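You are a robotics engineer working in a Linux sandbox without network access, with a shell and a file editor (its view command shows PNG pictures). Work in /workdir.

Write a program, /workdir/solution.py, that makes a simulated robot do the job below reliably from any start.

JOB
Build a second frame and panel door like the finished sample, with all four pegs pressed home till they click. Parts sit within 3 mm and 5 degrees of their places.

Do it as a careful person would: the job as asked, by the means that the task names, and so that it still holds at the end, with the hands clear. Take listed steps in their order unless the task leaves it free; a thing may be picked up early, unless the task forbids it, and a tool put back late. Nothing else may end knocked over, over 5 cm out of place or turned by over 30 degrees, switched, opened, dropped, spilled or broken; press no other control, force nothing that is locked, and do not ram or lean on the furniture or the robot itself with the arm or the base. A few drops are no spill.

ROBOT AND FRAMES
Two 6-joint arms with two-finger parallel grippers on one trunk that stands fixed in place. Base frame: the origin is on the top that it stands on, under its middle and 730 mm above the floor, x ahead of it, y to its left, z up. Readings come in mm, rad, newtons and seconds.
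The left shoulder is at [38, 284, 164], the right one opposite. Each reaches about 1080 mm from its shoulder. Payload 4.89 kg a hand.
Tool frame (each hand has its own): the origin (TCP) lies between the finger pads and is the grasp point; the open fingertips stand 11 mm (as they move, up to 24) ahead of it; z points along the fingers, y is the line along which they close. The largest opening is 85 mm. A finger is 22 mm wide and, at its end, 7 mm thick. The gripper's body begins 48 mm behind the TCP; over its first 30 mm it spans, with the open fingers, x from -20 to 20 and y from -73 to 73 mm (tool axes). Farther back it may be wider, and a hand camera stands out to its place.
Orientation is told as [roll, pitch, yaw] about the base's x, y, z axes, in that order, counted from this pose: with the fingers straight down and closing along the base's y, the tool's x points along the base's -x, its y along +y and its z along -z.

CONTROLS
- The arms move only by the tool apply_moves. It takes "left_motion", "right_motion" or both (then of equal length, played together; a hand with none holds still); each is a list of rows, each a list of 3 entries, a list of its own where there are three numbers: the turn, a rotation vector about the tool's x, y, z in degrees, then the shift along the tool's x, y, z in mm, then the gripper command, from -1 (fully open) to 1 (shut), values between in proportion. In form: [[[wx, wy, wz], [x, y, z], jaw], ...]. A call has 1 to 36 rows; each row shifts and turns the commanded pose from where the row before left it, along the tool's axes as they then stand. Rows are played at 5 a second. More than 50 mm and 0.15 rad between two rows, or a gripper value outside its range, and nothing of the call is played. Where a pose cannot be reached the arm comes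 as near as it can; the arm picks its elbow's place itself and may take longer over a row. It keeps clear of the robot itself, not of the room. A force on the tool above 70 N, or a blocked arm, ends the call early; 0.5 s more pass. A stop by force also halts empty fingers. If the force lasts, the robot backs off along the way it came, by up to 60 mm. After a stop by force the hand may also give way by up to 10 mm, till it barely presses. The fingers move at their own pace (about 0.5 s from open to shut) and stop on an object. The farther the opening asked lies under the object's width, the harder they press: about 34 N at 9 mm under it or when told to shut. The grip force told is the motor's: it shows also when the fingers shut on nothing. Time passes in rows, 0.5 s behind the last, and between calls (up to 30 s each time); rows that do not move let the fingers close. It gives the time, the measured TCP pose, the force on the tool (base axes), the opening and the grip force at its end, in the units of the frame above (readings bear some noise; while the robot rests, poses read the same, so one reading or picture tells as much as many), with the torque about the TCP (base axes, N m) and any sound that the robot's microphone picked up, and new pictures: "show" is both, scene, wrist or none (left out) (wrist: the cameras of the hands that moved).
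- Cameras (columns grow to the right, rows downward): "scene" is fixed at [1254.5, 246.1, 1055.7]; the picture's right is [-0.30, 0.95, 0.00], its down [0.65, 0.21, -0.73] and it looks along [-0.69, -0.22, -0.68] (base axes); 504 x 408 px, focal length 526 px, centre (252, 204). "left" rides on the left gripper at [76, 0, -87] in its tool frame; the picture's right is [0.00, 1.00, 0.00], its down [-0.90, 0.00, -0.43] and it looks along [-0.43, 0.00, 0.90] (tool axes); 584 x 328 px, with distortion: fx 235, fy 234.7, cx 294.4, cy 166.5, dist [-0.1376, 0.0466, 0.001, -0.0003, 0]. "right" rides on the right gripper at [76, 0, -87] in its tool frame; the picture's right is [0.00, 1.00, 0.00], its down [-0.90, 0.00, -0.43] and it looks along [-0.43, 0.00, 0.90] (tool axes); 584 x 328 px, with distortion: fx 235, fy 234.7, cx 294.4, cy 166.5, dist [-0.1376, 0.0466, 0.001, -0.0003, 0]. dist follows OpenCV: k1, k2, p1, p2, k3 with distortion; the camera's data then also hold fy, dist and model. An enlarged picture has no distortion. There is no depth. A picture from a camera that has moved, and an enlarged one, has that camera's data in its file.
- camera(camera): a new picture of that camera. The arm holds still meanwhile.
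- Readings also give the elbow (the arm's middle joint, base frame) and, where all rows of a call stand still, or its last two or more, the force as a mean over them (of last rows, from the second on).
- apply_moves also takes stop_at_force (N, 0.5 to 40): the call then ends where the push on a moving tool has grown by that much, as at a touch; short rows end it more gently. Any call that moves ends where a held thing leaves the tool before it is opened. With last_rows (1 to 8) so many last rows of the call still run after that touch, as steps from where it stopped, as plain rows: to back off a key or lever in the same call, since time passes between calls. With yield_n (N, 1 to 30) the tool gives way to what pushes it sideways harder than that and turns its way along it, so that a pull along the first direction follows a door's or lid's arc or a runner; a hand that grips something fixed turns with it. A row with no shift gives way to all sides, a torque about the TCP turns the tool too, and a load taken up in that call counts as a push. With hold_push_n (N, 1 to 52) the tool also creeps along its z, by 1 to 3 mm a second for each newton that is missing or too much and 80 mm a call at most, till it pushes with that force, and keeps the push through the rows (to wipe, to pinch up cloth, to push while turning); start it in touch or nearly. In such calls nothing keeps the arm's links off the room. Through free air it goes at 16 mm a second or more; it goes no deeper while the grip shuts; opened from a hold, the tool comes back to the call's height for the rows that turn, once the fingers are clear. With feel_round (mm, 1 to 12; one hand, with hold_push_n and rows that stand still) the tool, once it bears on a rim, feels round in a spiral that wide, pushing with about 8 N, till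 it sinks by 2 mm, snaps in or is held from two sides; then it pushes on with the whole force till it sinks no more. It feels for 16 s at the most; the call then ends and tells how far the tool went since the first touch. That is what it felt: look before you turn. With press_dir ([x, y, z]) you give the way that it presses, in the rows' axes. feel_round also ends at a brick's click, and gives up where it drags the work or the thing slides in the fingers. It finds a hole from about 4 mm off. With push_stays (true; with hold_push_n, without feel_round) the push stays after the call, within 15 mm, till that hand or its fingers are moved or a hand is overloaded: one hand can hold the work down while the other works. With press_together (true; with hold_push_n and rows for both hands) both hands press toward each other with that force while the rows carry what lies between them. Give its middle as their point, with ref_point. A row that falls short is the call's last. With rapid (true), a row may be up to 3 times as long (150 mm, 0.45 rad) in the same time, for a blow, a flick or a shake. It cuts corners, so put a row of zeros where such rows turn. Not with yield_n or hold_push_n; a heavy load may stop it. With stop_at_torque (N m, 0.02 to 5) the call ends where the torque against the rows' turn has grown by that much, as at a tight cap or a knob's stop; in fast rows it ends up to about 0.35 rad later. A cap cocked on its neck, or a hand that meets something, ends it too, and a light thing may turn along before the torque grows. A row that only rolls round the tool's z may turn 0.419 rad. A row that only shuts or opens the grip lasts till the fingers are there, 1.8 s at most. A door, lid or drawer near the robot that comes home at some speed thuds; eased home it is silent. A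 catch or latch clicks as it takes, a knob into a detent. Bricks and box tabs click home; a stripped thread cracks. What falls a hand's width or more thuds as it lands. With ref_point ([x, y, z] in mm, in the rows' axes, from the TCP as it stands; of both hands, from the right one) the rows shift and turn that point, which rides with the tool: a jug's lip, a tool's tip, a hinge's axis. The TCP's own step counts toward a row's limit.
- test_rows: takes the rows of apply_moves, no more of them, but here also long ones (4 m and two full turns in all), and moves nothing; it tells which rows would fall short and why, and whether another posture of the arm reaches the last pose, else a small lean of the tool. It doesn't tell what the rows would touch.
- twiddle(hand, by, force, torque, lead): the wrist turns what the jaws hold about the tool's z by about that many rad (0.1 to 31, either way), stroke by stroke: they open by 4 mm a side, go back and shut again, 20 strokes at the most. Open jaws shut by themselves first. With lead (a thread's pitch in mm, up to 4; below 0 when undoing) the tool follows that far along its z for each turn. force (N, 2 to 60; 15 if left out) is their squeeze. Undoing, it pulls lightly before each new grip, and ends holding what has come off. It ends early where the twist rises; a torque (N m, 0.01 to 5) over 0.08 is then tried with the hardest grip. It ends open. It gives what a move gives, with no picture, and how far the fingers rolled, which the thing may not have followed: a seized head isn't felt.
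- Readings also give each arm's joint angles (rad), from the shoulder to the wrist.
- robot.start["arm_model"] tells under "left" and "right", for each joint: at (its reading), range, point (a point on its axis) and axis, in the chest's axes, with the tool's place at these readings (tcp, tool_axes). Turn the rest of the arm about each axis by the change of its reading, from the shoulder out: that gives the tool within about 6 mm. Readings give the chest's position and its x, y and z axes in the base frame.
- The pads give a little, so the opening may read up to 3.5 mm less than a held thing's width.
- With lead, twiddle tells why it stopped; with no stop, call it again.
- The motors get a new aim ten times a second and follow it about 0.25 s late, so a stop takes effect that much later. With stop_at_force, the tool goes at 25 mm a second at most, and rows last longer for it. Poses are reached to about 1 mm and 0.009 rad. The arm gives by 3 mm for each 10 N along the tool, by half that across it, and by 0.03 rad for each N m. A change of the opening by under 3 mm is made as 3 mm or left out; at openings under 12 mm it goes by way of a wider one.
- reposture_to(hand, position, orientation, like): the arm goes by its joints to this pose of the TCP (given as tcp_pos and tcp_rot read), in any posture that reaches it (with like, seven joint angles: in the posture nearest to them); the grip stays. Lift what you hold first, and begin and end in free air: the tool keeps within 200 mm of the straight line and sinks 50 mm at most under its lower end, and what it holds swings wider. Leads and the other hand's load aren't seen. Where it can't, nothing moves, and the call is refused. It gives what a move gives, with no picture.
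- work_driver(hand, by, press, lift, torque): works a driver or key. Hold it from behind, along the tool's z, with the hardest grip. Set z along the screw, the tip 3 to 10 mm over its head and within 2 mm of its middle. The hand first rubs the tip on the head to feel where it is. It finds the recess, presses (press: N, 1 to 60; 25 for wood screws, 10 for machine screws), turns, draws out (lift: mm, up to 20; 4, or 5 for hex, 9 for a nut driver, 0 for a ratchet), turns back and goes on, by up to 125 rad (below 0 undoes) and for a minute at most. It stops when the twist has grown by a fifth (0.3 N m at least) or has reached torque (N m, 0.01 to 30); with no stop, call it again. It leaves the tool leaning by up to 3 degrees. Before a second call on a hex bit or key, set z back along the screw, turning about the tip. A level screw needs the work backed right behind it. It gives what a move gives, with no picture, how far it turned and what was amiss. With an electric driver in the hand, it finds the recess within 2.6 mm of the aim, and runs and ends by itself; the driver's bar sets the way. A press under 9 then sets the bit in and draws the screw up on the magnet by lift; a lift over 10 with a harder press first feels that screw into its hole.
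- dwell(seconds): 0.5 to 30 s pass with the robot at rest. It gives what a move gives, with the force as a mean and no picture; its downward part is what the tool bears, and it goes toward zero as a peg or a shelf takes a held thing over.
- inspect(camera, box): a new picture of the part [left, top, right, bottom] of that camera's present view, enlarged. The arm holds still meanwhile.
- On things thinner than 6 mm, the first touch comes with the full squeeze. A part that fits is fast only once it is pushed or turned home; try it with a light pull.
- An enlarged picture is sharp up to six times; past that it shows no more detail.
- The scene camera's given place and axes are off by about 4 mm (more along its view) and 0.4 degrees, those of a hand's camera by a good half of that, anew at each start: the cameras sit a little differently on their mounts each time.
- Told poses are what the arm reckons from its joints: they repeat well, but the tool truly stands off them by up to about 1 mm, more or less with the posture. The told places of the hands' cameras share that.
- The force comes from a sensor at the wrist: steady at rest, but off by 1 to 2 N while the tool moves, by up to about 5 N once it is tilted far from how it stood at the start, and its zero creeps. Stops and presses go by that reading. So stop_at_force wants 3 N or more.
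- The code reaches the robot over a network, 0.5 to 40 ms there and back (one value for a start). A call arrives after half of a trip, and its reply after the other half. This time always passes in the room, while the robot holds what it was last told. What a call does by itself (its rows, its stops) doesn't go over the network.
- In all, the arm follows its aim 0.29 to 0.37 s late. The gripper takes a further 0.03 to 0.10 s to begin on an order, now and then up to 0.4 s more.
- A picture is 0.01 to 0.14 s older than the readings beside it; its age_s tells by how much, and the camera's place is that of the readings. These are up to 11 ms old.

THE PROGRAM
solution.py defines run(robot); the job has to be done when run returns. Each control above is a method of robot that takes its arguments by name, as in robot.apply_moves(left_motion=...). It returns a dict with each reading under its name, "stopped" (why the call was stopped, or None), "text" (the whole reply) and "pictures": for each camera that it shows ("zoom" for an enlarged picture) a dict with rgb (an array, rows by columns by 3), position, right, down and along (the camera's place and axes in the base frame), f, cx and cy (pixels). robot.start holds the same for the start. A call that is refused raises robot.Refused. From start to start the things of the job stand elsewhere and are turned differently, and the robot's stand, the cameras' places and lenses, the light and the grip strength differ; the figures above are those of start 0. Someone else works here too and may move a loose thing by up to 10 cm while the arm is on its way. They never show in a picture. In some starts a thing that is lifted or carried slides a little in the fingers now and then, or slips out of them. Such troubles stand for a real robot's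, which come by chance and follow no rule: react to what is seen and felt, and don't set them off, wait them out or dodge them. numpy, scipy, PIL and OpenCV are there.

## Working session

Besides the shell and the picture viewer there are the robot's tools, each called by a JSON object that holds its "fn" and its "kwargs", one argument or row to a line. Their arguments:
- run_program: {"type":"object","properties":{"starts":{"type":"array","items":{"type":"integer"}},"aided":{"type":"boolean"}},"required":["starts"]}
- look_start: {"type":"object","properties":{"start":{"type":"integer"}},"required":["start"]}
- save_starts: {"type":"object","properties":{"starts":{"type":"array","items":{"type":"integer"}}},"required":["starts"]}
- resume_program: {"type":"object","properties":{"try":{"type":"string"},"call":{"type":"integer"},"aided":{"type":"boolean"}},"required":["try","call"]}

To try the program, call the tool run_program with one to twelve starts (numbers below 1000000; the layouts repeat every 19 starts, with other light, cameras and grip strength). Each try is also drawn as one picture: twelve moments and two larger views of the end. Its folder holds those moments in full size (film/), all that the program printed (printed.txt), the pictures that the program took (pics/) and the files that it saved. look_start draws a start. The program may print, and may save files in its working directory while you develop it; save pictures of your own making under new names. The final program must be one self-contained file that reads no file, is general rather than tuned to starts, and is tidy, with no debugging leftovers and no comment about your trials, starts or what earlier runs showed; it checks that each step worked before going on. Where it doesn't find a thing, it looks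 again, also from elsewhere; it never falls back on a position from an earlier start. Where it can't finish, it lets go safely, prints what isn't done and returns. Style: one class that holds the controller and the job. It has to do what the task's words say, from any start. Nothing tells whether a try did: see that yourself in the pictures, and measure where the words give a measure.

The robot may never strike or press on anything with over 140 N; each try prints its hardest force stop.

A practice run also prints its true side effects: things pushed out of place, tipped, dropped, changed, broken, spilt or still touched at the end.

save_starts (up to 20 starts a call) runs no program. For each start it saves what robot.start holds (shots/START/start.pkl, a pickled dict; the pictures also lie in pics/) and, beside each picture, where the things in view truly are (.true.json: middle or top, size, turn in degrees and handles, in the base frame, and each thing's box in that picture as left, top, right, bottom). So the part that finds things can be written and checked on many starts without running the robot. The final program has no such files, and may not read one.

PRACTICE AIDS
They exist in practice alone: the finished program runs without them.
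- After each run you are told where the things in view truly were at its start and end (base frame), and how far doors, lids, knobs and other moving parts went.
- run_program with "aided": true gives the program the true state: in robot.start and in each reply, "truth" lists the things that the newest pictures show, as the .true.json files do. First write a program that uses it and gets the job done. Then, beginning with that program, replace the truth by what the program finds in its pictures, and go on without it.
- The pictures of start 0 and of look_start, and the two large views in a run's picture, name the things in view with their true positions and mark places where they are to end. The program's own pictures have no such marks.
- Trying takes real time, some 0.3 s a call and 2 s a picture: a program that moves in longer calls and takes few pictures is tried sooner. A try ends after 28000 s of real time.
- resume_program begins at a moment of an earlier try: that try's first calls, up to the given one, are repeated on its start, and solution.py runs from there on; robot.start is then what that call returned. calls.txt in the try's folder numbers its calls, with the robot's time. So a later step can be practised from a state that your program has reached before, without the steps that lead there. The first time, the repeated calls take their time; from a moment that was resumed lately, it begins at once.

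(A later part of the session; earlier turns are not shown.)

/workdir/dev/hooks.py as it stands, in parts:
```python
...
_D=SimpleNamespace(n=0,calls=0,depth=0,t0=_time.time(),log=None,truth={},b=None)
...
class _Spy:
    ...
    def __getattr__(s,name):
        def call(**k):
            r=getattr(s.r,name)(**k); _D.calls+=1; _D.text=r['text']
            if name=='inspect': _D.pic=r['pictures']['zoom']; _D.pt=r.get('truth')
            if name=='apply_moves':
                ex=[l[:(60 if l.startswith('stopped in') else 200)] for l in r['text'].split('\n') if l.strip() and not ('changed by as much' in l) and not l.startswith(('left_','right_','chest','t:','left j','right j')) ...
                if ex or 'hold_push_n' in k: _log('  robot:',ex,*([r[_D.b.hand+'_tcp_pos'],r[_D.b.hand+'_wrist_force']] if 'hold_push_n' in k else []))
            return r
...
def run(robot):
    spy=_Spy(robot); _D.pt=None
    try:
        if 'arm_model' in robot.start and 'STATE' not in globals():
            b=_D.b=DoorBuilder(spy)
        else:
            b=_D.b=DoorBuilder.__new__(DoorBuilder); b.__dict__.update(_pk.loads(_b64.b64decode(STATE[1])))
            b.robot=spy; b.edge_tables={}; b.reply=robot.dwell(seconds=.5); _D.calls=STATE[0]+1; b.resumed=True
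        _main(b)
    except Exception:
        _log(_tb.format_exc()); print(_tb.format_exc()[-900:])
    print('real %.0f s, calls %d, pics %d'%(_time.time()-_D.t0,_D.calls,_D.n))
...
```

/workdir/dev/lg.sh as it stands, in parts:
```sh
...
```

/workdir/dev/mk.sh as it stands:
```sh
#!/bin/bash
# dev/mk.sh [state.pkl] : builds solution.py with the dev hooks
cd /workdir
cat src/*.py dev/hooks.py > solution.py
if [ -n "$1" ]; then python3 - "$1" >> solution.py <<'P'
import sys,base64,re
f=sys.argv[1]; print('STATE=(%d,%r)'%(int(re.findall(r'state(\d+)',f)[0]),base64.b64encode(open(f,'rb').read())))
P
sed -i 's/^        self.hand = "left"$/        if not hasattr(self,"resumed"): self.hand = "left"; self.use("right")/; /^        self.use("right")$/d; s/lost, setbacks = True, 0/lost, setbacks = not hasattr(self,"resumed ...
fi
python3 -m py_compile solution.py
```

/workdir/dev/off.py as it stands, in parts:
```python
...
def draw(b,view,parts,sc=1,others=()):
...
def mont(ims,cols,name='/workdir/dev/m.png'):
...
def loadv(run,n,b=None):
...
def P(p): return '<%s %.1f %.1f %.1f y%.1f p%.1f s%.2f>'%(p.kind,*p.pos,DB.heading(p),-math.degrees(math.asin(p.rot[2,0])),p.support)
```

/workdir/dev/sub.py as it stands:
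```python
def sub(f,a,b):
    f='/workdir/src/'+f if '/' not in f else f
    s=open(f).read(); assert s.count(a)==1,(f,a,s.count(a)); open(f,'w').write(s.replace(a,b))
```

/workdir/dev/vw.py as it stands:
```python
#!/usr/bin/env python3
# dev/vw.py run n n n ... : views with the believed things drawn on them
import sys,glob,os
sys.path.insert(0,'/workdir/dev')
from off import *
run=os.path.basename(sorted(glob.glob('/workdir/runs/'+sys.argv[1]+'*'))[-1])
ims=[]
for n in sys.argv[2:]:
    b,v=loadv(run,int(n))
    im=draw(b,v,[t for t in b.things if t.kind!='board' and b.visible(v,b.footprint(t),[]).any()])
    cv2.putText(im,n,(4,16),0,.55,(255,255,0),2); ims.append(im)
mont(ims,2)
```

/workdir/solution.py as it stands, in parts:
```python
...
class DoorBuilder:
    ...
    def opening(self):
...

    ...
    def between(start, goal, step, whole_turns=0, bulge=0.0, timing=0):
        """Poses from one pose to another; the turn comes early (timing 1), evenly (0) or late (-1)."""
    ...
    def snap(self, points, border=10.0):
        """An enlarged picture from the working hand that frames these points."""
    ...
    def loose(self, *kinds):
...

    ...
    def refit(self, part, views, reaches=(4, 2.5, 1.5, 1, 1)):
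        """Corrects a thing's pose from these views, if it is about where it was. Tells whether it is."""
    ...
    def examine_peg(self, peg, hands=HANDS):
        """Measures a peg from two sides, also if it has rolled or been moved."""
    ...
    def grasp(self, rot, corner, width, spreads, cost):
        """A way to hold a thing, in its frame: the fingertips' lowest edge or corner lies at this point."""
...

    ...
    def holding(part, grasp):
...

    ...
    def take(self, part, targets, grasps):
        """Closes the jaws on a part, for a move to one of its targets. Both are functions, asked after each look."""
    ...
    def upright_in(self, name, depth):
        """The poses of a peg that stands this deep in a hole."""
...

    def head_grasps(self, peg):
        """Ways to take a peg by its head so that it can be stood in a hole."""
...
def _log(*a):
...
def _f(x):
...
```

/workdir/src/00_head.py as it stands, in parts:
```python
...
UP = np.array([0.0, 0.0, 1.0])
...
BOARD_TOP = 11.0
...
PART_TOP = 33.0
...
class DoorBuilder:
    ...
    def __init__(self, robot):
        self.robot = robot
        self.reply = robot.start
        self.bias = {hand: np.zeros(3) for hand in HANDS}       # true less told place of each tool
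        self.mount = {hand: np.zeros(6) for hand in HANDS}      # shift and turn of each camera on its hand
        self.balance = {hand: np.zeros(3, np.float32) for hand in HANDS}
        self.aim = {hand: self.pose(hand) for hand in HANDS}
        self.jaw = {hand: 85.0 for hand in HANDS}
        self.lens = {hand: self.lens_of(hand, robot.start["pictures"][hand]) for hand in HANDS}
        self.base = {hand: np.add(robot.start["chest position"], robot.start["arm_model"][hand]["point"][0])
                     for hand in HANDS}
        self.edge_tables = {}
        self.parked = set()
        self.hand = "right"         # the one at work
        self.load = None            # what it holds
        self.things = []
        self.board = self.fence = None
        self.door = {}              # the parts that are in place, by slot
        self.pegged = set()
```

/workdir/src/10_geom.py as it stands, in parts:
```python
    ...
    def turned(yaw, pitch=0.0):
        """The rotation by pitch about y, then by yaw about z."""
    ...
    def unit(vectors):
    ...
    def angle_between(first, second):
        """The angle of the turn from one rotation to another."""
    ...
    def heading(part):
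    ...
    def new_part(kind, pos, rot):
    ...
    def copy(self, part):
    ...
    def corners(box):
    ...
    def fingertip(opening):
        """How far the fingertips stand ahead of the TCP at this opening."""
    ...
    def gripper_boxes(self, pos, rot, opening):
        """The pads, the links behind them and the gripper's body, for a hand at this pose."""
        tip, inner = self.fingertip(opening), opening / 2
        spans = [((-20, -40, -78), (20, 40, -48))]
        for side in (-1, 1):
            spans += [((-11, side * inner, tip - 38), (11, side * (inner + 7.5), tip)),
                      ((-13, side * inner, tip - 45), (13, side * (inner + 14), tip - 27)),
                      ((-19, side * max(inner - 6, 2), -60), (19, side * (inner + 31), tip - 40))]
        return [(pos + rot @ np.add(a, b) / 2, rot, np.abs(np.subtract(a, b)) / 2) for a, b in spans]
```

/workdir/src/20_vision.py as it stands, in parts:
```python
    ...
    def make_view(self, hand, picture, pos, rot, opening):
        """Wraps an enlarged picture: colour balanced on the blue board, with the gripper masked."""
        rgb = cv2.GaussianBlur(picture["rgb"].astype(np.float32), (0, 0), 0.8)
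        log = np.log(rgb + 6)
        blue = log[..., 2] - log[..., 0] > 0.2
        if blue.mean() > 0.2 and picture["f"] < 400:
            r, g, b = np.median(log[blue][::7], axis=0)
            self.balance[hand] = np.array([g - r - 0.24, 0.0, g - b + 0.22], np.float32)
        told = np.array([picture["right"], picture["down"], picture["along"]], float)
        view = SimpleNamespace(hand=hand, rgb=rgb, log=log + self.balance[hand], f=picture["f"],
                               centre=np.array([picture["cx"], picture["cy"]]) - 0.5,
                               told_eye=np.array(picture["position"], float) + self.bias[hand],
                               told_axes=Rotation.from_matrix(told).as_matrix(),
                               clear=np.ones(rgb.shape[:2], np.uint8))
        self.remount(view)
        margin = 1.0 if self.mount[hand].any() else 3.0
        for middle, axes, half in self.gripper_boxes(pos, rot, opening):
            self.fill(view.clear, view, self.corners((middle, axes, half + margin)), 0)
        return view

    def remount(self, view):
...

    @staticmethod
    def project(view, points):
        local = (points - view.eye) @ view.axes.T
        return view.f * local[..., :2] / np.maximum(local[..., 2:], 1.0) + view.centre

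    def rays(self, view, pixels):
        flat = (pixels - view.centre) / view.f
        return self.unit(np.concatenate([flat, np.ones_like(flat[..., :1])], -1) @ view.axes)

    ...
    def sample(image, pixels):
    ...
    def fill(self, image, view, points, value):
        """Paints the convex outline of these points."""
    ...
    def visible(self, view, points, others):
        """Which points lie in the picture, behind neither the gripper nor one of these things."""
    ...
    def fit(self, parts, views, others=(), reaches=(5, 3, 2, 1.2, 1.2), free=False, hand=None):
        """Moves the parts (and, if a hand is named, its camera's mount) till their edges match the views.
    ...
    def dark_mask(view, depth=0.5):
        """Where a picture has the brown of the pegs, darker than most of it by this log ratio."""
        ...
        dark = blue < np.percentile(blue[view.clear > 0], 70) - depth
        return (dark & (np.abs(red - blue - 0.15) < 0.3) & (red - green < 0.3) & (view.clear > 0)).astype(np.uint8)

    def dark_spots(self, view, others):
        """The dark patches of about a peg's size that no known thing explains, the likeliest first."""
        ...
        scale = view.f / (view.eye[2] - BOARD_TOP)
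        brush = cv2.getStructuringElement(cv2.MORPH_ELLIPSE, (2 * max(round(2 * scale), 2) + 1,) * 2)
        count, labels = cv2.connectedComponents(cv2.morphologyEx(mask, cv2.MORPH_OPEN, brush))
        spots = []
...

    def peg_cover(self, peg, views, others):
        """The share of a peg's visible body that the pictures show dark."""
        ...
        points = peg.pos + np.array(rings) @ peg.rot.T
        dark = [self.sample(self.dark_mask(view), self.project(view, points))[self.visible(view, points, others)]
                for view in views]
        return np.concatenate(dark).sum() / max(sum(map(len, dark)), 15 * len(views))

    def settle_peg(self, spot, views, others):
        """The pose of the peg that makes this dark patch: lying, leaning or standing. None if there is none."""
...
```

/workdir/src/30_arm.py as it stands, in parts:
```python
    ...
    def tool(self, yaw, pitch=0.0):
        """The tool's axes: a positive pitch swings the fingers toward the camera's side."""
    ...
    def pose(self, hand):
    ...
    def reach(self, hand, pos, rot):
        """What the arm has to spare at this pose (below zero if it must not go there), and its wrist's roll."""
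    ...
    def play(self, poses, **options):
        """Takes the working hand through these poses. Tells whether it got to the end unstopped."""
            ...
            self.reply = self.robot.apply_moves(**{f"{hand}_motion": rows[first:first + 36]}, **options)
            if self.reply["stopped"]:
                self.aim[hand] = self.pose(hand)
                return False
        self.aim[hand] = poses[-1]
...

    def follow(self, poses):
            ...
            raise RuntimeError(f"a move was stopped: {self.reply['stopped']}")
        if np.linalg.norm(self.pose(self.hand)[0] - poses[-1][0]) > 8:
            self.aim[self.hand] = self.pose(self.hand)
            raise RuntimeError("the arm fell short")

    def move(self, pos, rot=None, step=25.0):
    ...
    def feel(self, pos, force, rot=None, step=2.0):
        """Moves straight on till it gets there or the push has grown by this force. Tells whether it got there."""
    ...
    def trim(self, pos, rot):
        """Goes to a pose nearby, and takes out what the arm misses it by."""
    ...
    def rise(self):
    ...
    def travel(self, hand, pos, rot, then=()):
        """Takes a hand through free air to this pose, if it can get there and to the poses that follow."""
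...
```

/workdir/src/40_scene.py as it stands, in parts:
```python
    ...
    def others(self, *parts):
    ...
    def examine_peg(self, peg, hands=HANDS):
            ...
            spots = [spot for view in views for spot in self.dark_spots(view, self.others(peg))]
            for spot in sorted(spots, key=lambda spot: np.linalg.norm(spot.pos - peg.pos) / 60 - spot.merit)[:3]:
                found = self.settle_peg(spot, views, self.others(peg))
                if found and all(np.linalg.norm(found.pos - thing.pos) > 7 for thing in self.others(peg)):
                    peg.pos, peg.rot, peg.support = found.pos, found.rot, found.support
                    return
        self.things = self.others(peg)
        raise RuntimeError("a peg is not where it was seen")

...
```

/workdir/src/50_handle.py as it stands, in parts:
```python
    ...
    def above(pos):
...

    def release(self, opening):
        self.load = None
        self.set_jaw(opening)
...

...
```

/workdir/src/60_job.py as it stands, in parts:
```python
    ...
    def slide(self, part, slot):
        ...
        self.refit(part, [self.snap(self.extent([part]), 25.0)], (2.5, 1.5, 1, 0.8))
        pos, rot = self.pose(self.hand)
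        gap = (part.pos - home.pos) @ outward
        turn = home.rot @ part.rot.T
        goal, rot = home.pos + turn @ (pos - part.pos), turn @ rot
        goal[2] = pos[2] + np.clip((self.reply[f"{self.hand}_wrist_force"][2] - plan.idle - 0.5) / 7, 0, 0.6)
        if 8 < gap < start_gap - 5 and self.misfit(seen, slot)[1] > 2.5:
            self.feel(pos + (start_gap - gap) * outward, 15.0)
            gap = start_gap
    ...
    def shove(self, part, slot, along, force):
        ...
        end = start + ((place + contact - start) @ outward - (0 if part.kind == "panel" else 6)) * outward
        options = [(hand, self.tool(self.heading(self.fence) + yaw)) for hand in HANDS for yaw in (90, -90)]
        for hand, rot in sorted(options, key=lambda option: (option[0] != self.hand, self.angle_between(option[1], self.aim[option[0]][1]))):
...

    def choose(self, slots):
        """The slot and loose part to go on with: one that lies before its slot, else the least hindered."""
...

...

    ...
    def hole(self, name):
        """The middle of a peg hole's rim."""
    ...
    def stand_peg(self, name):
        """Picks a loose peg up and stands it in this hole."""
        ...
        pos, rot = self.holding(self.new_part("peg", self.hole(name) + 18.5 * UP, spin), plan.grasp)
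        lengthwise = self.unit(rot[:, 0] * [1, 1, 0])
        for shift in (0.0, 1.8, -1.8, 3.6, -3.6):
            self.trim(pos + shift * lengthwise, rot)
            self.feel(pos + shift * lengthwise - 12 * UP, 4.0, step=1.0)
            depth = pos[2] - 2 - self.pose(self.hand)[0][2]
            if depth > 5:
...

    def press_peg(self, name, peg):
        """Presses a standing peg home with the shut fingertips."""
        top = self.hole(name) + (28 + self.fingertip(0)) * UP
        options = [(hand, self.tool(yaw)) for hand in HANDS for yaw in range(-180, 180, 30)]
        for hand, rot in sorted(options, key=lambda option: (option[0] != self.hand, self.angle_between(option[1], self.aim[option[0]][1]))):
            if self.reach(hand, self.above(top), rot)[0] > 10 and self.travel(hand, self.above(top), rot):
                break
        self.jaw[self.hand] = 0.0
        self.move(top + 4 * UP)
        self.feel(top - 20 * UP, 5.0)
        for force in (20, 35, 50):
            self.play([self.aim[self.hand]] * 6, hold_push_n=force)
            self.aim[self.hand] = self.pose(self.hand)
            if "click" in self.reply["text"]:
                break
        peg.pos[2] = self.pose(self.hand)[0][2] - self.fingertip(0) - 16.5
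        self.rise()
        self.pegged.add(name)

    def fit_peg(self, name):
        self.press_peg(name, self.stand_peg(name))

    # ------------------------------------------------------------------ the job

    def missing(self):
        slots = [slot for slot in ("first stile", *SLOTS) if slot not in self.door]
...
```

View /workdir/dev/m.png

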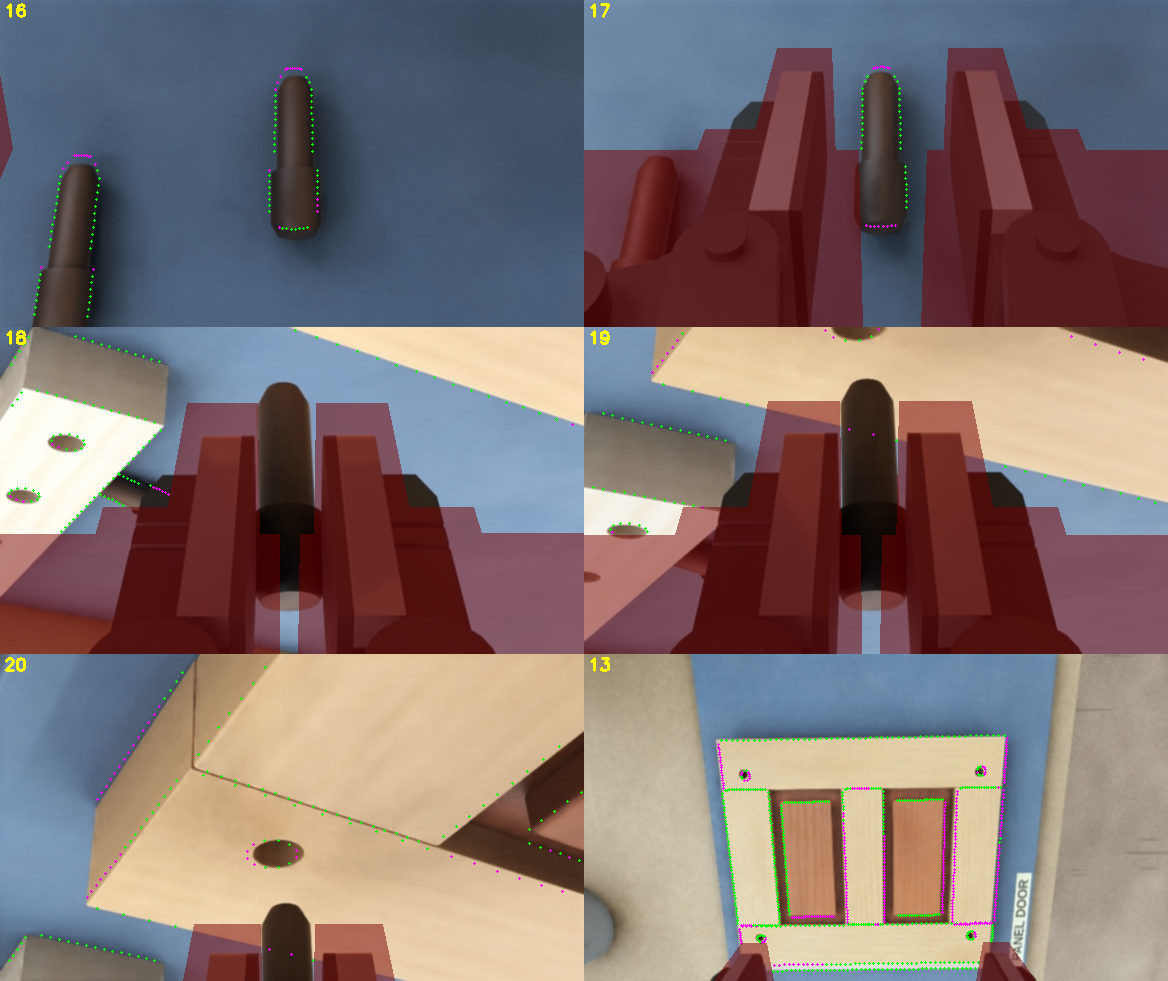

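```bash
cd /workdir && python3 - <<'E'
import sys; sys.path.insert(0,'dev')
from sub import sub
sub('30_arm.py','''        if np.linalg.norm(self.pose(self.hand)[0] - poses[-1][0]) > 8:
            self.aim[self.hand] = self.pose(self.hand)
            raise RuntimeError("the arm fell short")
''','''        pos, rot = self.pose(self.hand)
        miss = max(np.linalg.norm(pos - poses[-1][0]), 2 * self.angle_between(rot, poses[-1][1]))
        if miss > 2.5:
            self.aim[self.hand] = pos, rot
        if miss > 22:
            raise RuntimeError("the arm fell short")
''')
sub('30_arm.py','''            if self.reply["stopped"]:
                self.aim[hand] = self.pose(hand)
''','''            self.clicks += any(sound in self.reply["text"] for sound in ("snap", "click"))
            if self.reply["stopped"]:
                self.aim[hand] = self.pose(hand)
''')
sub('00_head.py','''        self.things = []
''','''        self.clicks = 0
        self.things = []
''')
s=open('src/60_job.py').read()
a=s.index('    def press_peg'); b=s.index('    # ------------------------------------------------------------------ the job')
s=s[:a]+'''    def press_peg(self, name, peg):
        """Presses a standing peg with the shut fingertips, harder and harder, till it clicks."""
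        rim = self.hole(name) + self.fingertip(0) * UP
        self.come_shut(rim + 32 * UP, range(-180, 180, 30))
        clicks = self.clicks
        if self.feel(rim + 8 * UP, 5.0):
            self.things = self.others(peg)
            raise RuntimeError("no peg stands in the hole")
        for force in (14, 24, 34, 44, 52):
            if self.clicks == clicks:
                self.play([self.aim[self.hand]] * 5, hold_push_n=force)
                self.aim[self.hand] = self.pose(self.hand)
        proud = self.pose(self.hand)[0][2] - rim[2]
        peg.pos[2] = PART_TOP + proud - 16.5
        self.rise()
        if proud > (16 if self.clicks > clicks else 14):
            raise RuntimeError("a peg does not go home")
        self.pegged.add(name)

    def fit_peg(self, name):
        standing = [thing for thing in self.things if thing.kind == "peg" and thing.fitted
                    and np.linalg.norm((thing.pos - self.hole(name))[:2]) < 15]
        self.press_peg(name, standing[0] if standing else self.stand_peg(name))

'''+s[b:]
a=s.index('        options = [(hand, self.tool(self.heading(self.fence) + yaw))'); b=s.index('    def choose')
s=s[:a]+'''        self.come_shut(start + 26 * UP, self.heading(self.fence) + np.array([90, -90]), [start, end])
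        if not self.feel(start, 5.0, step=3.0):
            raise RuntimeError("something lies behind the door")
        self.feel(end, force)
        gap = (self.pose(self.hand)[0] - contact - place) @ outward
        part.pos = part.pos + (max(gap, 0) - (part.pos - place) @ outward) * outward
        self.move(self.aim[self.hand][0] + 4 * outward)
        self.rise()

'''+s[b:]
open('src/60_job.py','w').write(s)
sub('50_handle.py','''    def release(self, opening):
''','''    def come_shut(self, pos, yaws, then=()):
        """Brings a hand to this place with its fingers shut and pointing down, turned to one of these yaws."""
        options = [(self.angle_between(self.tool(yaw), self.aim[hand][1]) + 500 * (hand != self.hand), hand, yaw)
                   for hand in HANDS for yaw in yaws]
        for _, hand, yaw in sorted(options):
            rot = self.tool(yaw)
            poses = [(stop, rot) for stop in (self.above(pos), pos, *then)]
            if min(self.reach(hand, *pose)[0] for pose in poses) > 0 and self.travel(hand, *poses[0], then=poses[1:]):
                self.jaw[hand] = 0.0
                return self.move(pos)
        raise RuntimeError("no hand gets there to push")

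    def release(self, opening):
''')
sub('60_job.py','''        lengthwise = self.unit(rot[:, 0] * [1, 1, 0])
        for shift in (0.0, 1.8, -1.8, 3.6, -3.6):
            self.trim(pos + shift * lengthwise, rot)
            self.feel(pos + shift * lengthwise - 12 * UP, 4.0, step=1.0)
''','''        ways = np.array([self.unit(rot[:, 0] * [1, 1, 0]), rot[:, 1]])
        for shift in np.array([(0, 0), (2, 0), (-2, 0), (1, 2), (1, -2), (4, 0), (-4, 0), (-1, 2), (-1, -2)]) @ ways:
            self.trim(pos + shift, rot)
            self.feel(pos + shift - 12 * UP, 4.0, step=1.0)
''')
sub('/workdir/dev/hooks.py',"b.robot=spy;","b.clicks=0; b.robot=spy;")
sub('/workdir/dev/hooks.py',"""[r[_D.b.hand+'_tcp_pos'],r[_D.b.hand+'_wrist_force']]""","""[k['hold_push_n'],r[_D.b.hand+'_tcp_pos'][2]]""")
E
dev/mk.sh runs/017_start13/state0403.pkl
```

```text
(no output)
```

{"fn": "resume_program", "kwargs": {
  "try": "017_start13",
  "call": 403,
  "aided": true
}}

```text
start 13: the program ran to its end; ended at 647 s after 47 calls; force stops 0; side effects: none; picture: runs/018_start13/film.png
truly, at the start (base frame, mm): door stile middle [348.0, 498.0, 22.0], turned -90.0 degrees; narrow door rail middle [402.0, -172.0, 22.0], turned 90.0 degrees; wide door rail middle [480.0, -172.0, 22.0], turned 90.0 degrees; wide door rail middle [324.0, -172.0, 22.0], turned -90.0 degrees; raised panel middle [412.0, 368.0, 22.0], turned 90.0 degrees; raised panel middle [215.0, 308.0, 22.0], turned 63.0 degrees; door stile middle [348.0, -18.0, 22.0], turned 90.0 degrees; turned knob middle [225.0, 662.0, 193.0], turned 90.0 degrees; split spindle middle [236.0, 585.0, 82.0], turned 90.0 degrees; panel door parts board middle [360.0, 0.0, 8.0], turned 90.0 degrees; split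 spindle middle [184.0, 585.0, 82.0], turned -170.0 degrees; spindle block middle [210.0, 585.0, 11.0], turned 90.0 degrees; spindle middle [225.0, 710.0, 96.0], turned 90.0 degrees
truly, at the end (base frame, mm): door stile middle [347.0, 165.0, 22.0], turned -90.0 degrees; narrow door rail middle [347.0, 73.0, 22.0], turned 90.0 degrees; wide door rail middle [460.0, 73.0, 22.0], turned 90.0 degrees; wide door rail middle [233.0, 73.0, 22.0], turned -90.0 degrees; raised panel middle [402.0, 73.0, 22.0], turned 90.0 degrees; raised panel middle [291.0, 73.0, 22.0], turned 90.0 degrees; dark peg middle [332.0, 371.0, 15.0], turned -104.0 degrees; dark peg middle [197.0, -148.0, 15.0], turned -100.0 degrees; dark peg middle [267.0, -163.0, 15.0], turned -115.0 degrees; dark peg middle [233.0, -10.0, 30.0], turned 135.0 degrees; door stile middle [347.0, -18.0, 22.0], turned 90.0 degrees
Setback: there is no way to take a peg
Not done: 3 of the pegs
real 132 s, calls 450, pics 9
```

```bash
cd /workdir && dev/lg.sh
```

```text
404 stand_peg (first stile 0)
409 examined <peg 312.9 415.8 15.8 y179.7 t3.0 s0.90> d[-0.1 -0.2 0.8] y-103
424 load slid 0.38 [-22.9 0.2 18.1] R(179.4,59.1)
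426 load slid 0.37 [-22.9 0.4 18.2] R(178.5,58.9)
431 feel [223.8 5.5 62.4] 4 STOP [-0.0 -0.4 11.1] F [2.1 1.0 0.2]
435 feel [222.8 7.3 62.4] 4 ok [0.3 -0.3 0.1] F [2.0 1.0 0.4]
438 press_peg (first stile 0) <peg 233.2 -10.0 39.6 y120.0 t90.0 s1.00>
441 feel [233.2 -10.0 64.9] 5 STOP [0.2 -0.1 6.3] F [0.1 0.3 0.8]
442 robot: [] 14 70.6
443 robot: ['heard: snap'] 24 69.6
444 stand_peg (first stile 1)
449 examined <peg 331.6 370.6 15.8 y4.3 t3.0 s0.49> d[-0.4 -0.4 0.8] y-104
449 !! there is no way to take a peg
```

```bash
cd /workdir && dev/lg.sh 018 444 450; cat > dev/t2.py <<'E'
from off import *
b,v2=loadv('018_start13',8); b,v3=loadv('018_start13',9,b)
b.board=[t for t in b.things if t.kind=='board'][0]
print(v2.eye, v3.eye)
p=b.new_part('peg',[332,371,15.4],b.turned(180,3))
ims=[draw(b,v,[p]) for v in (v2,v3)]
for v in (v2,v3):
    q=b.fit([b.copy(p)],[v]); print(P(q))
    for s in b.dark_spots(v,[]): print(s.pos,s.merit,s.yaw)
q=b.fit([b.copy(p)],[v2,v3],(),(5,4,3,2,1.5,1,.8),free=True); print(P(q), b.peg_cover(q,[v2,v3],[]))
ims+=[np.dstack([b.dark_mask(v)*255]*3) for v in (v2,v3)]
mont(ims,2)
E
cd dev && python3 t2.py
```

```text
444 === STEP, state saved
444 stand_peg (first stile 1)
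447 snap 8 left eye [334.4 317.5 192.8] f666
449 snap 9 left eye [334.3 422.3 193.9] f688
449 examined <peg 331.6 370.6 15.8 y4.3 t3.0 s0.49> d[-0.4 -0.4 0.8] y-104
449 !! there is no way to take a peg
449 let_go
449 park
[334.35770591 317.46291584 192.75778442] [334.2578501  422.2634837  193.85811011]
<peg 331.4 371.4 15.4 y-180.0 p3.0 s1.00>
[339.35289347 370.17166323  15.4       ] 0.287082039001185 -177.76836203027298
<peg 331.6 370.2 15.4 y179.3 p3.0 s1.00>
[340.05261672 369.26353339  15.4       ] 0.30001557624465686 -166.577874191378
[320.77656479 371.84575177  15.4       ] 0.2765334643816433 -177.37641887831956
<peg 331.5 370.8 17.5 y179.6 p4.8 s1.00> 0.8642857142857143
```

View /workdir/dev/m.png

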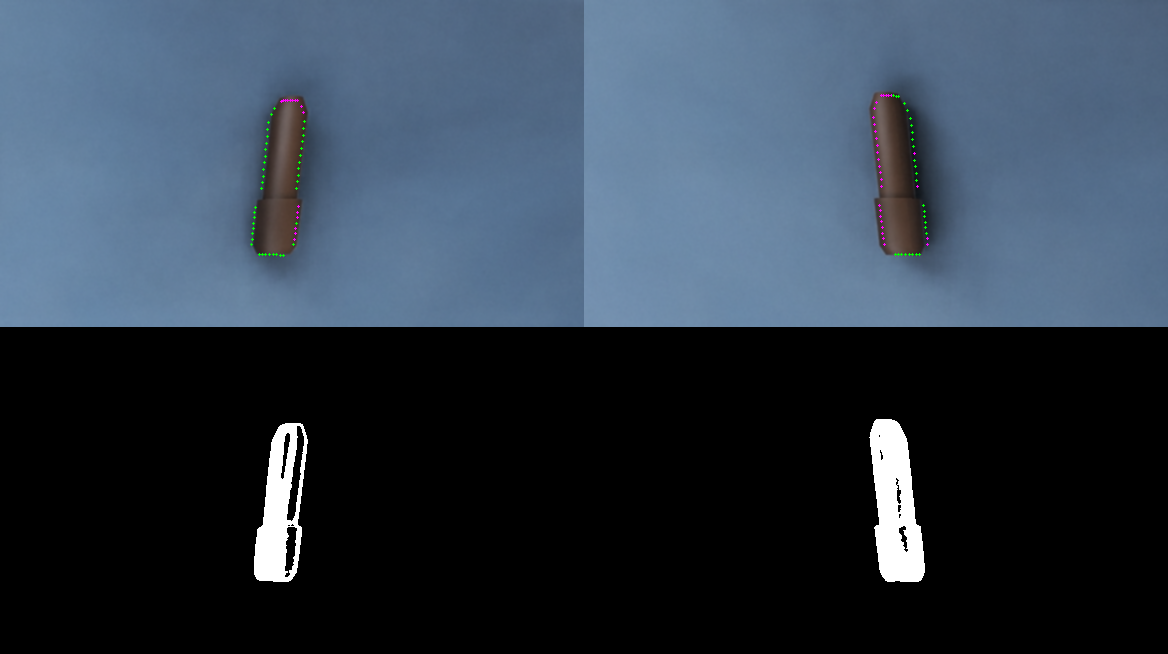

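```bash
cd /workdir && python3 - <<'E'
import sys; sys.path.insert(0,'dev')
from sub import sub
sub('20_vision.py','''    @staticmethod
    def dark_mask(view, depth=0.5):
''','''    @staticmethod
    def brush(view, radius):
        """A round kernel of about this radius on the board."""
        size = 2 * round(radius * view.f / (view.eye[2] - BOARD_TOP)) + 1
        return cv2.getStructuringElement(cv2.MORPH_ELLIPSE, (size, size))

    def dark_mask(self, view, depth=0.5):
''')
sub('20_vision.py','''        return (dark & (np.abs(red - blue - 0.15) < 0.3) & (red - green < 0.3) & (view.clear > 0)).astype(np.uint8)
''','''        brown = (dark & (np.abs(red - blue - 0.15) < 0.3) & (red - green < 0.3)).astype(np.uint8)
        return cv2.morphologyEx(brown, cv2.MORPH_CLOSE, self.brush(view, 1.5)) & view.clear
''')
sub('20_vision.py','''        brush = cv2.getStructuringElement(cv2.MORPH_ELLIPSE, (2 * max(round(2 * scale), 2) + 1,) * 2)
''','''        brush = self.brush(view, 2.2)
''')
sub('20_vision.py','''        dark = [self.sample(self.dark_mask(view), self.project(view, points))[self.visible(view, points, others)]
''','''        dark = [self.sample(view.dark, self.project(view, points))[self.visible(view, points, others)]
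''')
sub('20_vision.py','''            self.fill(view.clear, view, self.corners((middle, axes, half + margin)), 0)
''','''            self.fill(view.clear, view, self.corners((middle, axes, half + margin)), 0)
        view.dark = self.dark_mask(view)
''')
sub('40_scene.py','''            for spot in sorted(spots, key=lambda spot: np.linalg.norm(spot.pos - peg.pos) / 60 - spot.merit)[:3]:
                found = self.settle_peg(spot, views, self.others(peg))
                if found and all(np.linalg.norm(found.pos - thing.pos) > 7 for thing in self.others(peg)):
                    peg.pos, peg.rot, peg.support = found.pos, found.rot, found.support
                    return
''','''            spots.sort(key=lambda spot: np.linalg.norm(spot.pos - peg.pos) / 60 - spot.merit)
            best = None
            for spot in [SimpleNamespace(pos=peg.pos, eye=views[0].eye, yaw=self.heading(peg))] + spots[:3]:
                found = self.settle_peg(spot, views, self.others(peg))
                if found and all(np.linalg.norm(found.pos - thing.pos) > 7 for thing in self.others(peg)):
                    best = found if best is None or found.support > best.support + 0.03 else best
                    if best.support > 0.85:
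                        break
            if best:
                peg.pos, peg.rot, peg.support = best.pos, best.rot, best.support
                return
''')
E
cat dev/t1.py | head -50; cd dev; python3 t2.py | tail -6
```

```text
import sys; sys.path.insert(0,'/workdir/dev')
from off import *
cv2.setNumThreads(1)
T=pickle.load(open('/workdir/dev/data/truth.pkl','rb'))
for i in [int(a) for a in sys.argv[1:]]:
    b,V=survey(i); t0=time.time(); known=[]
    board=b.fit([b.candidates(V,'board',np.array([360.,0]),(330,800),1)[0]],V,(),(8,5,3,2))
    for kinds,n in ((['sample'],1),(['block'],1),(['stile'],2),(['wide rail','narrow rail'],3),(['panel'],2)):
        known+=b.find(V,kinds,n,np.array([350.,0]),(290,760),known)
    known.append(b.find_fence(V,board,known)); by=[t for t in T[i] if 'parts board' in t['name']][0]['centre'][1]
    out=[]
    for p in [board]+known:
        if p.kind in('fence','board'): out.append('%s %s %.1f s%.2f'%(p.kind,(p.pos[:2]-[0,by]).round(0),b.heading(p),p.support)); continue
        t=min((t for t in T[i] if NAME[p.kind] in t['name']),key=lambda t:np.linalg.norm(t['centre']-p.pos))
        e=p.pos-t['centre']; dy=b.wrap(b.heading(p)-t['yaw']-(90 if p.kind=='stile' else 0)*-1,360 if p.kind=='stile' else 180)
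        tl=np.degrees(np.arccos(min(1,p.rot[2,2])))
        if np.hypot(*e[:2])>6 or (abs(dy)>2 and p.kind!='sample') or abs(tl-t['tilt'])>3 or p.support<.6:
            out.append('%s e%.0f y%.0f %ss%.2f'%(p.kind[:3],np.hypot(*e[:2]),dy,'T%.0f/%d '%(tl,t['tilt']) if tl>.5 or t['tilt'] else '',p.support))
    print(i,len(known),'%.0fs'%(time.time()-t0),' | '.join(out))
    S=[]
    for v in V:
        for s in b.dark_spots(v,known):
            if 110<s.pos[0]<560 and abs(s.pos[1]-by)<560:
                for c in S:
                    if np.linalg.norm(c[0].pos-s.pos)<16: c.append(s); break
                else: S.append([s])
    TP=np.array([t['centre'] for t in T[i] if t['name']=='dark peg'])
    S.sort(key=lambda c:-sum(sorted(s.merit for s in c)[-3:]))
    print('   spots',' '.join('%s%.2f%s'%('*' if (d:=np.linalg.norm((TP-c[0].pos)[:,:2],axis=1).min())<18 else '',sum(sorted(s.merit for s in c)[-3:]),'' if d<18 else str(c[0].pos[:2].round().astype(int))) for c in S[:8]))
mont([draw(b,v,known+[board],1) for v in V],2)
[334.35770591 317.46291584 192.75778442] [334.2578501  422.2634837  193.85811011]
<peg 331.4 371.4 15.4 y-180.0 p3.0 s1.00>
[331.84772721 371.5565749   15.4       ] 0.5712432861328125 -178.7679766404343
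<peg 331.6 370.2 15.4 y179.3 p3.0 s1.00>
[332.05931726 370.23097449  15.4       ] 0.724238395690918 178.79266029267072
<peg 331.5 370.8 17.5 y179.6 p4.8 s1.00> 1.0
```

```bash
cd /workdir && ls runs/018_start13/*.pkl | grep state; dev/mk.sh runs/018_start13/state0444.pkl
```

```text
runs/018_start13/state0404.pkl
runs/018_start13/state0444.pkl
```

{"fn": "resume_program", "kwargs": {
  "try": "018_start13",
  "call": 444,
  "aided": true
}}

```text
start 13: the program ran to its end; ended at 764 s after 106 calls; force stops 0; side effects: pdoor peg10 on the floor; picture: runs/019_start13/film.png
truly, at the start (base frame, mm): door stile middle [348.0, 498.0, 22.0], turned -90.0 degrees; narrow door rail middle [402.0, -172.0, 22.0], turned 90.0 degrees; wide door rail middle [480.0, -172.0, 22.0], turned 90.0 degrees; wide door rail middle [324.0, -172.0, 22.0], turned -90.0 degrees; raised panel middle [412.0, 368.0, 22.0], turned 90.0 degrees; raised panel middle [215.0, 308.0, 22.0], turned 63.0 degrees; door stile middle [348.0, -18.0, 22.0], turned 90.0 degrees; turned knob middle [225.0, 662.0, 193.0], turned 90.0 degrees; split spindle middle [236.0, 585.0, 82.0], turned 90.0 degrees; panel door parts board middle [360.0, 0.0, 8.0], turned 90.0 degrees; split spindle middle [184.0, 585.0, 82.0], turned -170.0 degrees; spindle block middle [210.0, 585.0, 11.0], turned 90.0 degrees; spindle middle [225.0, 710.0, 96.0], turned 90.0 degrees
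truly, at the end (base frame, mm): door stile middle [347.0, 165.0, 22.0], turned -90.0 degrees; narrow door rail middle [347.0, 74.0, 22.0], turned 90.0 degrees; wide door rail middle [461.0, 74.0, 22.0], turned 90.0 degrees; wide door rail middle [234.0, 74.0, 22.0], turned -90.0 degrees; raised panel middle [402.0, 73.0, 22.0], turned 90.0 degrees; raised panel middle [291.0, 73.0, 22.0], turned 90.0 degrees; dark peg middle [461.0, -10.0, 30.0], turned 166.0 degrees; dark peg middle [197.0, -148.0, 15.0], turned -100.0 degrees; dark peg middle [541.0, 72.0, -725.0], turned 118.0 degrees; dark peg middle [234.0, -10.0, 30.0], turned 135.0 degrees; door stile middle [348.0, -18.0, 22.0], turned 90.0 degrees
Setback: a peg does not find its hole
Not done: 2 of the pegs
real 183 s, calls 550, pics 14
```

```bash
cd /workdir && dev/lg.sh
```

```text
445 stand_peg (first stile 1)
450 examined <peg 331.5 371.0 15.8 y179.9 t3.0 s1.00> d[-0.5 -0.0 0.8] y-104
464 load slid 2.00 [-21.3 0.3 18.7] R(178.1,56.1)
466 load slid 1.00 [-21.7 0.4 18.7] R(178.3,57.4)
471 feel [444.2 -0.7 61.2] 4 ok [0.4 0.1 0.5] F [1.4 1.0 0.6]
474 press_peg (first stile 1) <peg 460.6 -9.7 40.0 y150.0 t90.0 s1.00>
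477 feel [460.6 -9.7 64.9] 5 STOP [1.1 -0.5 6.3] F [-0.2 -0.3 1.8]
478 robot: [] 14 70.8
479 robot: ['heard: snap'] 24 69.4
480 stand_peg (second stile 0)
486 examined <peg 266.4 -163.1 15.8 y168.2 t3.0 s0.97> d[-0.6 -0.1 0.8] y-115
498 load slid 3.87 [-26.2 0.1 15.3] R(-179.4,68.7)
500 load slid 0.30 [-26.4 -0.0 15.0] R(-179.4,69.5)
505 feel [444.6 155.0 65.9] 4 STOP [0.2 -0.3 8.6] F [0.7 0.6 0.7]
510 feel [442.6 155.0 65.9] 4 STOP [-0.2 0.4 8.5] F [0.1 -0.1 0.9]
515 feel [446.6 155.0 65.9] 4 STOP [0.3 -0.3 8.0] F [0.4 0.3 0.2]
520 feel [443.6 157.0 65.9] 4 STOP [-0.5 -0.5 8.4] F [0.8 0.0 1.2]
525 feel [443.6 153.0 66.0] 4 STOP [-0.0 -0.6 8.6] F [0.4 0.2 0.1]
530 feel [440.6 155.0 65.9] 4 STOP [-0.8 -0.7 8.4] F [0.2 0.3 0.6]
535 feel [448.6 155.0 65.9] 4 STOP [0.4 0.6 7.0] F [0.3 0.5 0.3]
540 feel [445.6 157.0 65.9] 4 STOP [0.1 -0.1 7.9] F [0.6 0.2 0.9]
545 feel [445.6 153.0 66.0] 4 STOP [-0.3 -1.2 8.7] F [0.8 0.1 0.8]
546 !! a peg does not find its hole
547 feel [445.3 151.8 30.0] 4 STOP [0.2 -0.1 44.4] F [0.6 0.3 1.2]
549 robot: ['heard: thud']
550 robot: ['heard: thud, thud']
```

```bash
cd /workdir && dev/lg.sh 019 486 502; dev/vw.py 019 9 10 11 12 13 14
```

```text
486 snap 9 left eye [276.0 -113.9 192.0] f859
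486 examined <peg 266.4 -163.1 15.8 y168.2 t3.0 s0.97> d[-0.6 -0.1 0.8] y-115
487 approach <plan left g[-23.2 0.0 17.8] w10 wide22 rel22 c0.2> [288.2 -167.7 95.0] R(-11.8,57.0)
488 snap 10 left eye [319.8 -175.0 205.8] f825
488 confirm True <peg 266.7 -163.1 15.8 y169.0 t3.0 s0.89> d[-0.3 -0.1 0.8] y-115
490 snap 11 left eye [321.1 -174.4 168.8] f707
490 confirm True <peg 266.6 -163.3 15.8 y169.1 t3.0 s0.89> d[-0.4 -0.3 0.8] y-115
493 trim err [0.1 -0.1 0.6] 0.33
494 feel [288.4 -167.6 34.7] 5 ok [0.1 -0.1 0.4] F [-4.3 1.1 1.9]
495 jaw 0.00 9.9 F [-4.2, 1.5, 2.2]
498 snap 12 left eye [335.4 154.6 146.5] f1040
498 load slid 3.87 [-26.2 0.1 15.3] R(-179.4,68.7)
500 snap 13 left eye [345.0 154.9 138.2] f1013
500 load slid 0.30 [-26.4 -0.0 15.0] R(-179.4,69.5)
501 snap 14 left eye [345.0 154.9 138.2] f1037
```

View /workdir/dev/m.png

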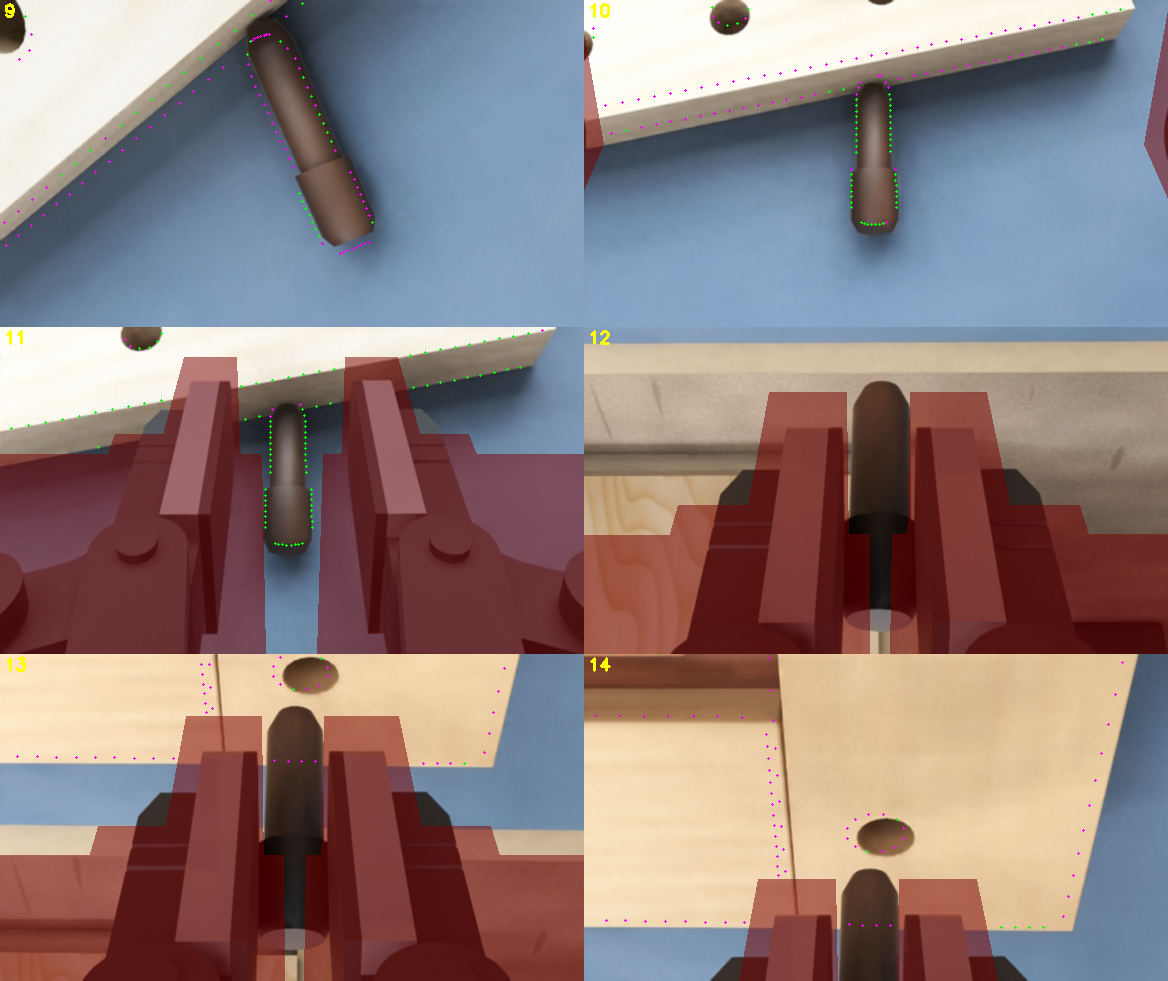

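```bash
cd /workdir && ls runs/019_start13/*.pkl | grep state; python3 - <<'E'
import sys; sys.path.insert(0,'dev')
from sub import sub
sub('10_geom.py','''side * max(inner - 6, 2), -60)''','''side * max(inner - 6, min(inner, 8)), -60)''')
E
cat > dev/exp1.py <<'E'
def _main(b):
    name=('second stile',0)
    peg=min(b.loose('peg'),key=lambda p:np.linalg.norm(p.pos-[267,-163,15]))
    b.examine_peg(peg)
    plan=b.take(peg,lambda:b.upright_in(name,10),lambda:b.head_grasps(peg))
    pos,rot=b.pose(b.hand); plan.grasp.pos,plan.grasp.rot=(pos-peg.pos)@peg.rot*[1,0,1],peg.rot.T@rot
    _log('grasp',_f(plan.grasp.pos))
    spin=plan.target.rot; stile=b.door[name[0]]
    pos,rot=b.holding(b.new_part("peg",b.hole(name)+24.5*UP,spin),plan.grasp)
    b.travel(b.hand,b.above(pos),rot); b.move(pos,rot)
    b.snap(b.hole(name)[None]+20*UP,25.)
    _log('hole',_f(b.hole(name)))
    b.refit(stile,[b.snap(b.hole(name)[None],35.0)],(3,2,1.5,1,0.8)); _log('hole',_f(b.hole(name)))
    pos,rot=b.holding(b.new_part("peg",b.hole(name)+18.5*UP,spin),plan.grasp)
    ways=np.array([b.unit(rot[:,0]*[1,1,0]),rot[:,1]])
    for mode in 'plain yield round'.split():
        for off in ([(x,0) for x in (-2,-1,0,1,2,3)]+[(1,1),(1,-1)] if mode=='plain' else [(-2,0),(-1,0),(0,0),(2,0),(3,0),(4,0),(1,2),(1,-2)]):
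            s=np.array(off)@ways; b.trim(pos+s,rot); p0=b.pose(b.hand)[0]
            path=b.between(b.aim[b.hand],(pos+s-12*UP,rot),1.0)
            if mode=='plain': b.play(path,stop_at_force=4.)
            elif mode=='yield': b.play(path,stop_at_force=7.,yield_n=2.)
            else: b.play([b.aim[b.hand]]*3,hold_push_n=6.,feel_round=4.,press_dir=(-UP@rot).tolist())
            p=b.pose(b.hand)[0]
            _log('EXP',mode,off,'start',_f(ways@(p0-pos)),'end',_f(ways@(p-pos)),'depth %.1f'%(pos[2]-2-p[2]),b.opening())
            b.aim[b.hand]=b.pose(b.hand); b.move(b.aim[b.hand][0]+(pos[2]+3-p[2])*UP,step=5.)
        b.snap(b.hole(name)[None]+20*UP,25.)
E
dev/mk.sh runs/019_start13/state0480.pkl; cat dev/exp1.py >> solution.py
```

```text
runs/019_start13/state0445.pkl
runs/019_start13/state0480.pkl
```

{"fn": "resume_program", "kwargs": {
  "try": "019_start13",
  "call": 480,
  "aided": true
}}

```text
start 13: the program ran to its end; ended at 982 s after 133 calls; force stops 0; side effects: pdoor peg10 is still touched; picture: runs/020_start13/film.png
truly, at the start (base frame, mm): door stile middle [348.0, 498.0, 22.0], turned -90.0 degrees; narrow door rail middle [402.0, -172.0, 22.0], turned 90.0 degrees; wide door rail middle [480.0, -172.0, 22.0], turned 90.0 degrees; wide door rail middle [324.0, -172.0, 22.0], turned -90.0 degrees; raised panel middle [412.0, 368.0, 22.0], turned 90.0 degrees; raised panel middle [215.0, 308.0, 22.0], turned 63.0 degrees; door stile middle [348.0, -18.0, 22.0], turned 90.0 degrees; turned knob middle [225.0, 662.0, 193.0], turned 90.0 degrees; split spindle middle [236.0, 585.0, 82.0], turned 90.0 degrees; panel door parts board middle [360.0, 0.0, 8.0], turned 90.0 degrees; split spindle middle [184.0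, 585.0, 82.0], turned -170.0 degrees; spindle block middle [210.0, 585.0, 11.0], turned 90.0 degrees; spindle middle [225.0, 710.0, 96.0], turned 90.0 degrees
truly, at the end (base frame, mm): door stile middle [351.0, 176.0, 22.0], turned -88.0 degrees; narrow door rail middle [352.0, 76.0, 22.0], turned 90.0 degrees; wide door rail middle [466.0, 74.0, 22.0], turned 91.0 degrees; wide door rail middle [239.0, 74.0, 22.0], turned -89.0 degrees; raised panel middle [407.0, 74.0, 22.0], turned 90.0 degrees; raised panel middle [297.0, 75.0, 22.0], turned 90.0 degrees; dark peg middle [197.0, -148.0, 15.0], turned -100.0 degrees; dark peg middle [456.0, 154.0, 60.0], turned -149.0 degrees; dark peg middle [240.0, -9.0, 30.0], turned 135.0 degrees; door stile middle [353.0, -18.0, 22.0], turned 90.0 degrees; panel door parts board middle [360.0, 0.0, 8.0], turned 90.0 degrees; peg block middle [232.0, -172.0, 20.0], turned 90.0 degrees
real 478 s, calls 613, pics 9
```

```bash
cd /workdir && W=230 dev/lg.sh
```

```text
487 examined <peg 266.2 -163.1 15.8 y168.4 t3.0 s0.94> d[-0.8 -0.1 0.8] y-115
496 grasp [-23.3 -0.0 17.4]
500 hole [459.6 155.0 33.0]
501 hole [459.9 156.7 33.0]
505 EXP plain (-2, 0) start [-1.0 -0.6] end [-1.3 -0.5] depth 1.1 9.9
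510 EXP plain (-1, 0) start [-0.9 -0.3] end [-0.5 -0.6] depth 10.8 9.9
514 EXP plain (0, 0) start [0.1 0.3] end [-0.0 0.0] depth 10.8 9.9
518 EXP plain (1, 0) start [1.2 -0.0] end [0.8 -0.1] depth 4.3 9.9
523 EXP plain (2, 0) start [1.8 -0.7] end [1.2 -0.5] depth 10.0 9.9
528 EXP plain (3, 0) start [2.9 -0.0] end [2.4 0.1] depth 4.4 9.9
531 EXP plain (1, 1) start [1.3 1.1] end [1.3 0.8] depth 10.4 9.9
534 EXP plain (1, -1) start [1.0 -1.3] end [1.4 -1.4] depth 1.1 9.9
540 EXP yield (-2, 0) start [-1.4 0.3] end [-1.6 0.4] depth 1.4 9.9
545 EXP yield (-1, 0) start [-1.5 0.3] end [-1.6 0.4] depth 1.2 9.9
550 EXP yield (0, 0) start [0.3 -0.6] end [-0.2 -0.2] depth 10.5 9.9
555 EXP yield (2, 0) start [2.4 -0.3] end [2.2 -0.5] depth 1.6 9.9
560 EXP yield (3, 0) start [2.9 0.3] end [2.8 0.2] depth 1.4 9.9
565 EXP yield (4, 0) start [3.4 -0.1] end [3.8 0.3] depth 1.5 9.9
570 EXP yield (1, 2) start [0.3 2.6] end [0.4 2.4] depth 1.2 9.9
573 EXP yield (1, -2) start [1.1 -1.9] end [0.2 -1.4] depth 4.4 9.9
579 robot: ['the left tool went since the first touch: [2.9, 0.6, 0.0]'] 6.0 58.3
579 EXP round (-2, 0) start [-2.0 0.2] end [-3.9 0.2] depth 14.5 9.9
584 robot: ['the left tool went since the first touch: [3.4, 3.9, -2.6]'] 6.0 68.4
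584 EXP round (-1, 0) start [-1.2 -0.4] end [-4.6 3.6] depth 4.4 9.9
588 robot: ['the left tool went since the first touch: [-3.0, 2.4, -6.6]', 'stopped in row 4 (left hand): it sank and bears again, or is'] 6.0 61.8
588 EXP round (0, 0) start [0.2 -0.2] end [3.0 2.1] depth 11.0 9.9
591 robot: ['the left tool went since the first touch: [-0.1, 0.8, -2.7]'] 6.0 58.4
591 EXP round (2, 0) start [2.4 -0.1] end [1.5 0.3] depth 14.4 9.9
596 robot: ['the left tool went since the first touch: [-1.4, 0.7, 0.0]'] 6.0 58.2
596 EXP round (3, 0) start [2.6 0.2] end [3.7 0.5] depth 14.6 9.9
601 robot: ['the left tool went since the first touch: [-1.3, 0.3, 0.0]'] 6.0 58.3
601 EXP round (4, 0) start [3.9 -0.4] end [4.9 -0.3] depth 14.5 9.9
606 robot: ['the left tool went since the first touch: [-1.1, -0.6, 0.0]'] 6.0 58.3
606 EXP round (1, 2) start [1.2 1.3] end [1.8 1.6] depth 14.5 9.9
611 robot: ['the left tool went since the first touch: [0.5, -0.6, 0.0]'] 6.0 58.3
611 EXP round (1, -2) start [0.5 -2.1] end [-0.3 -2.9] depth 14.5 9.9
```

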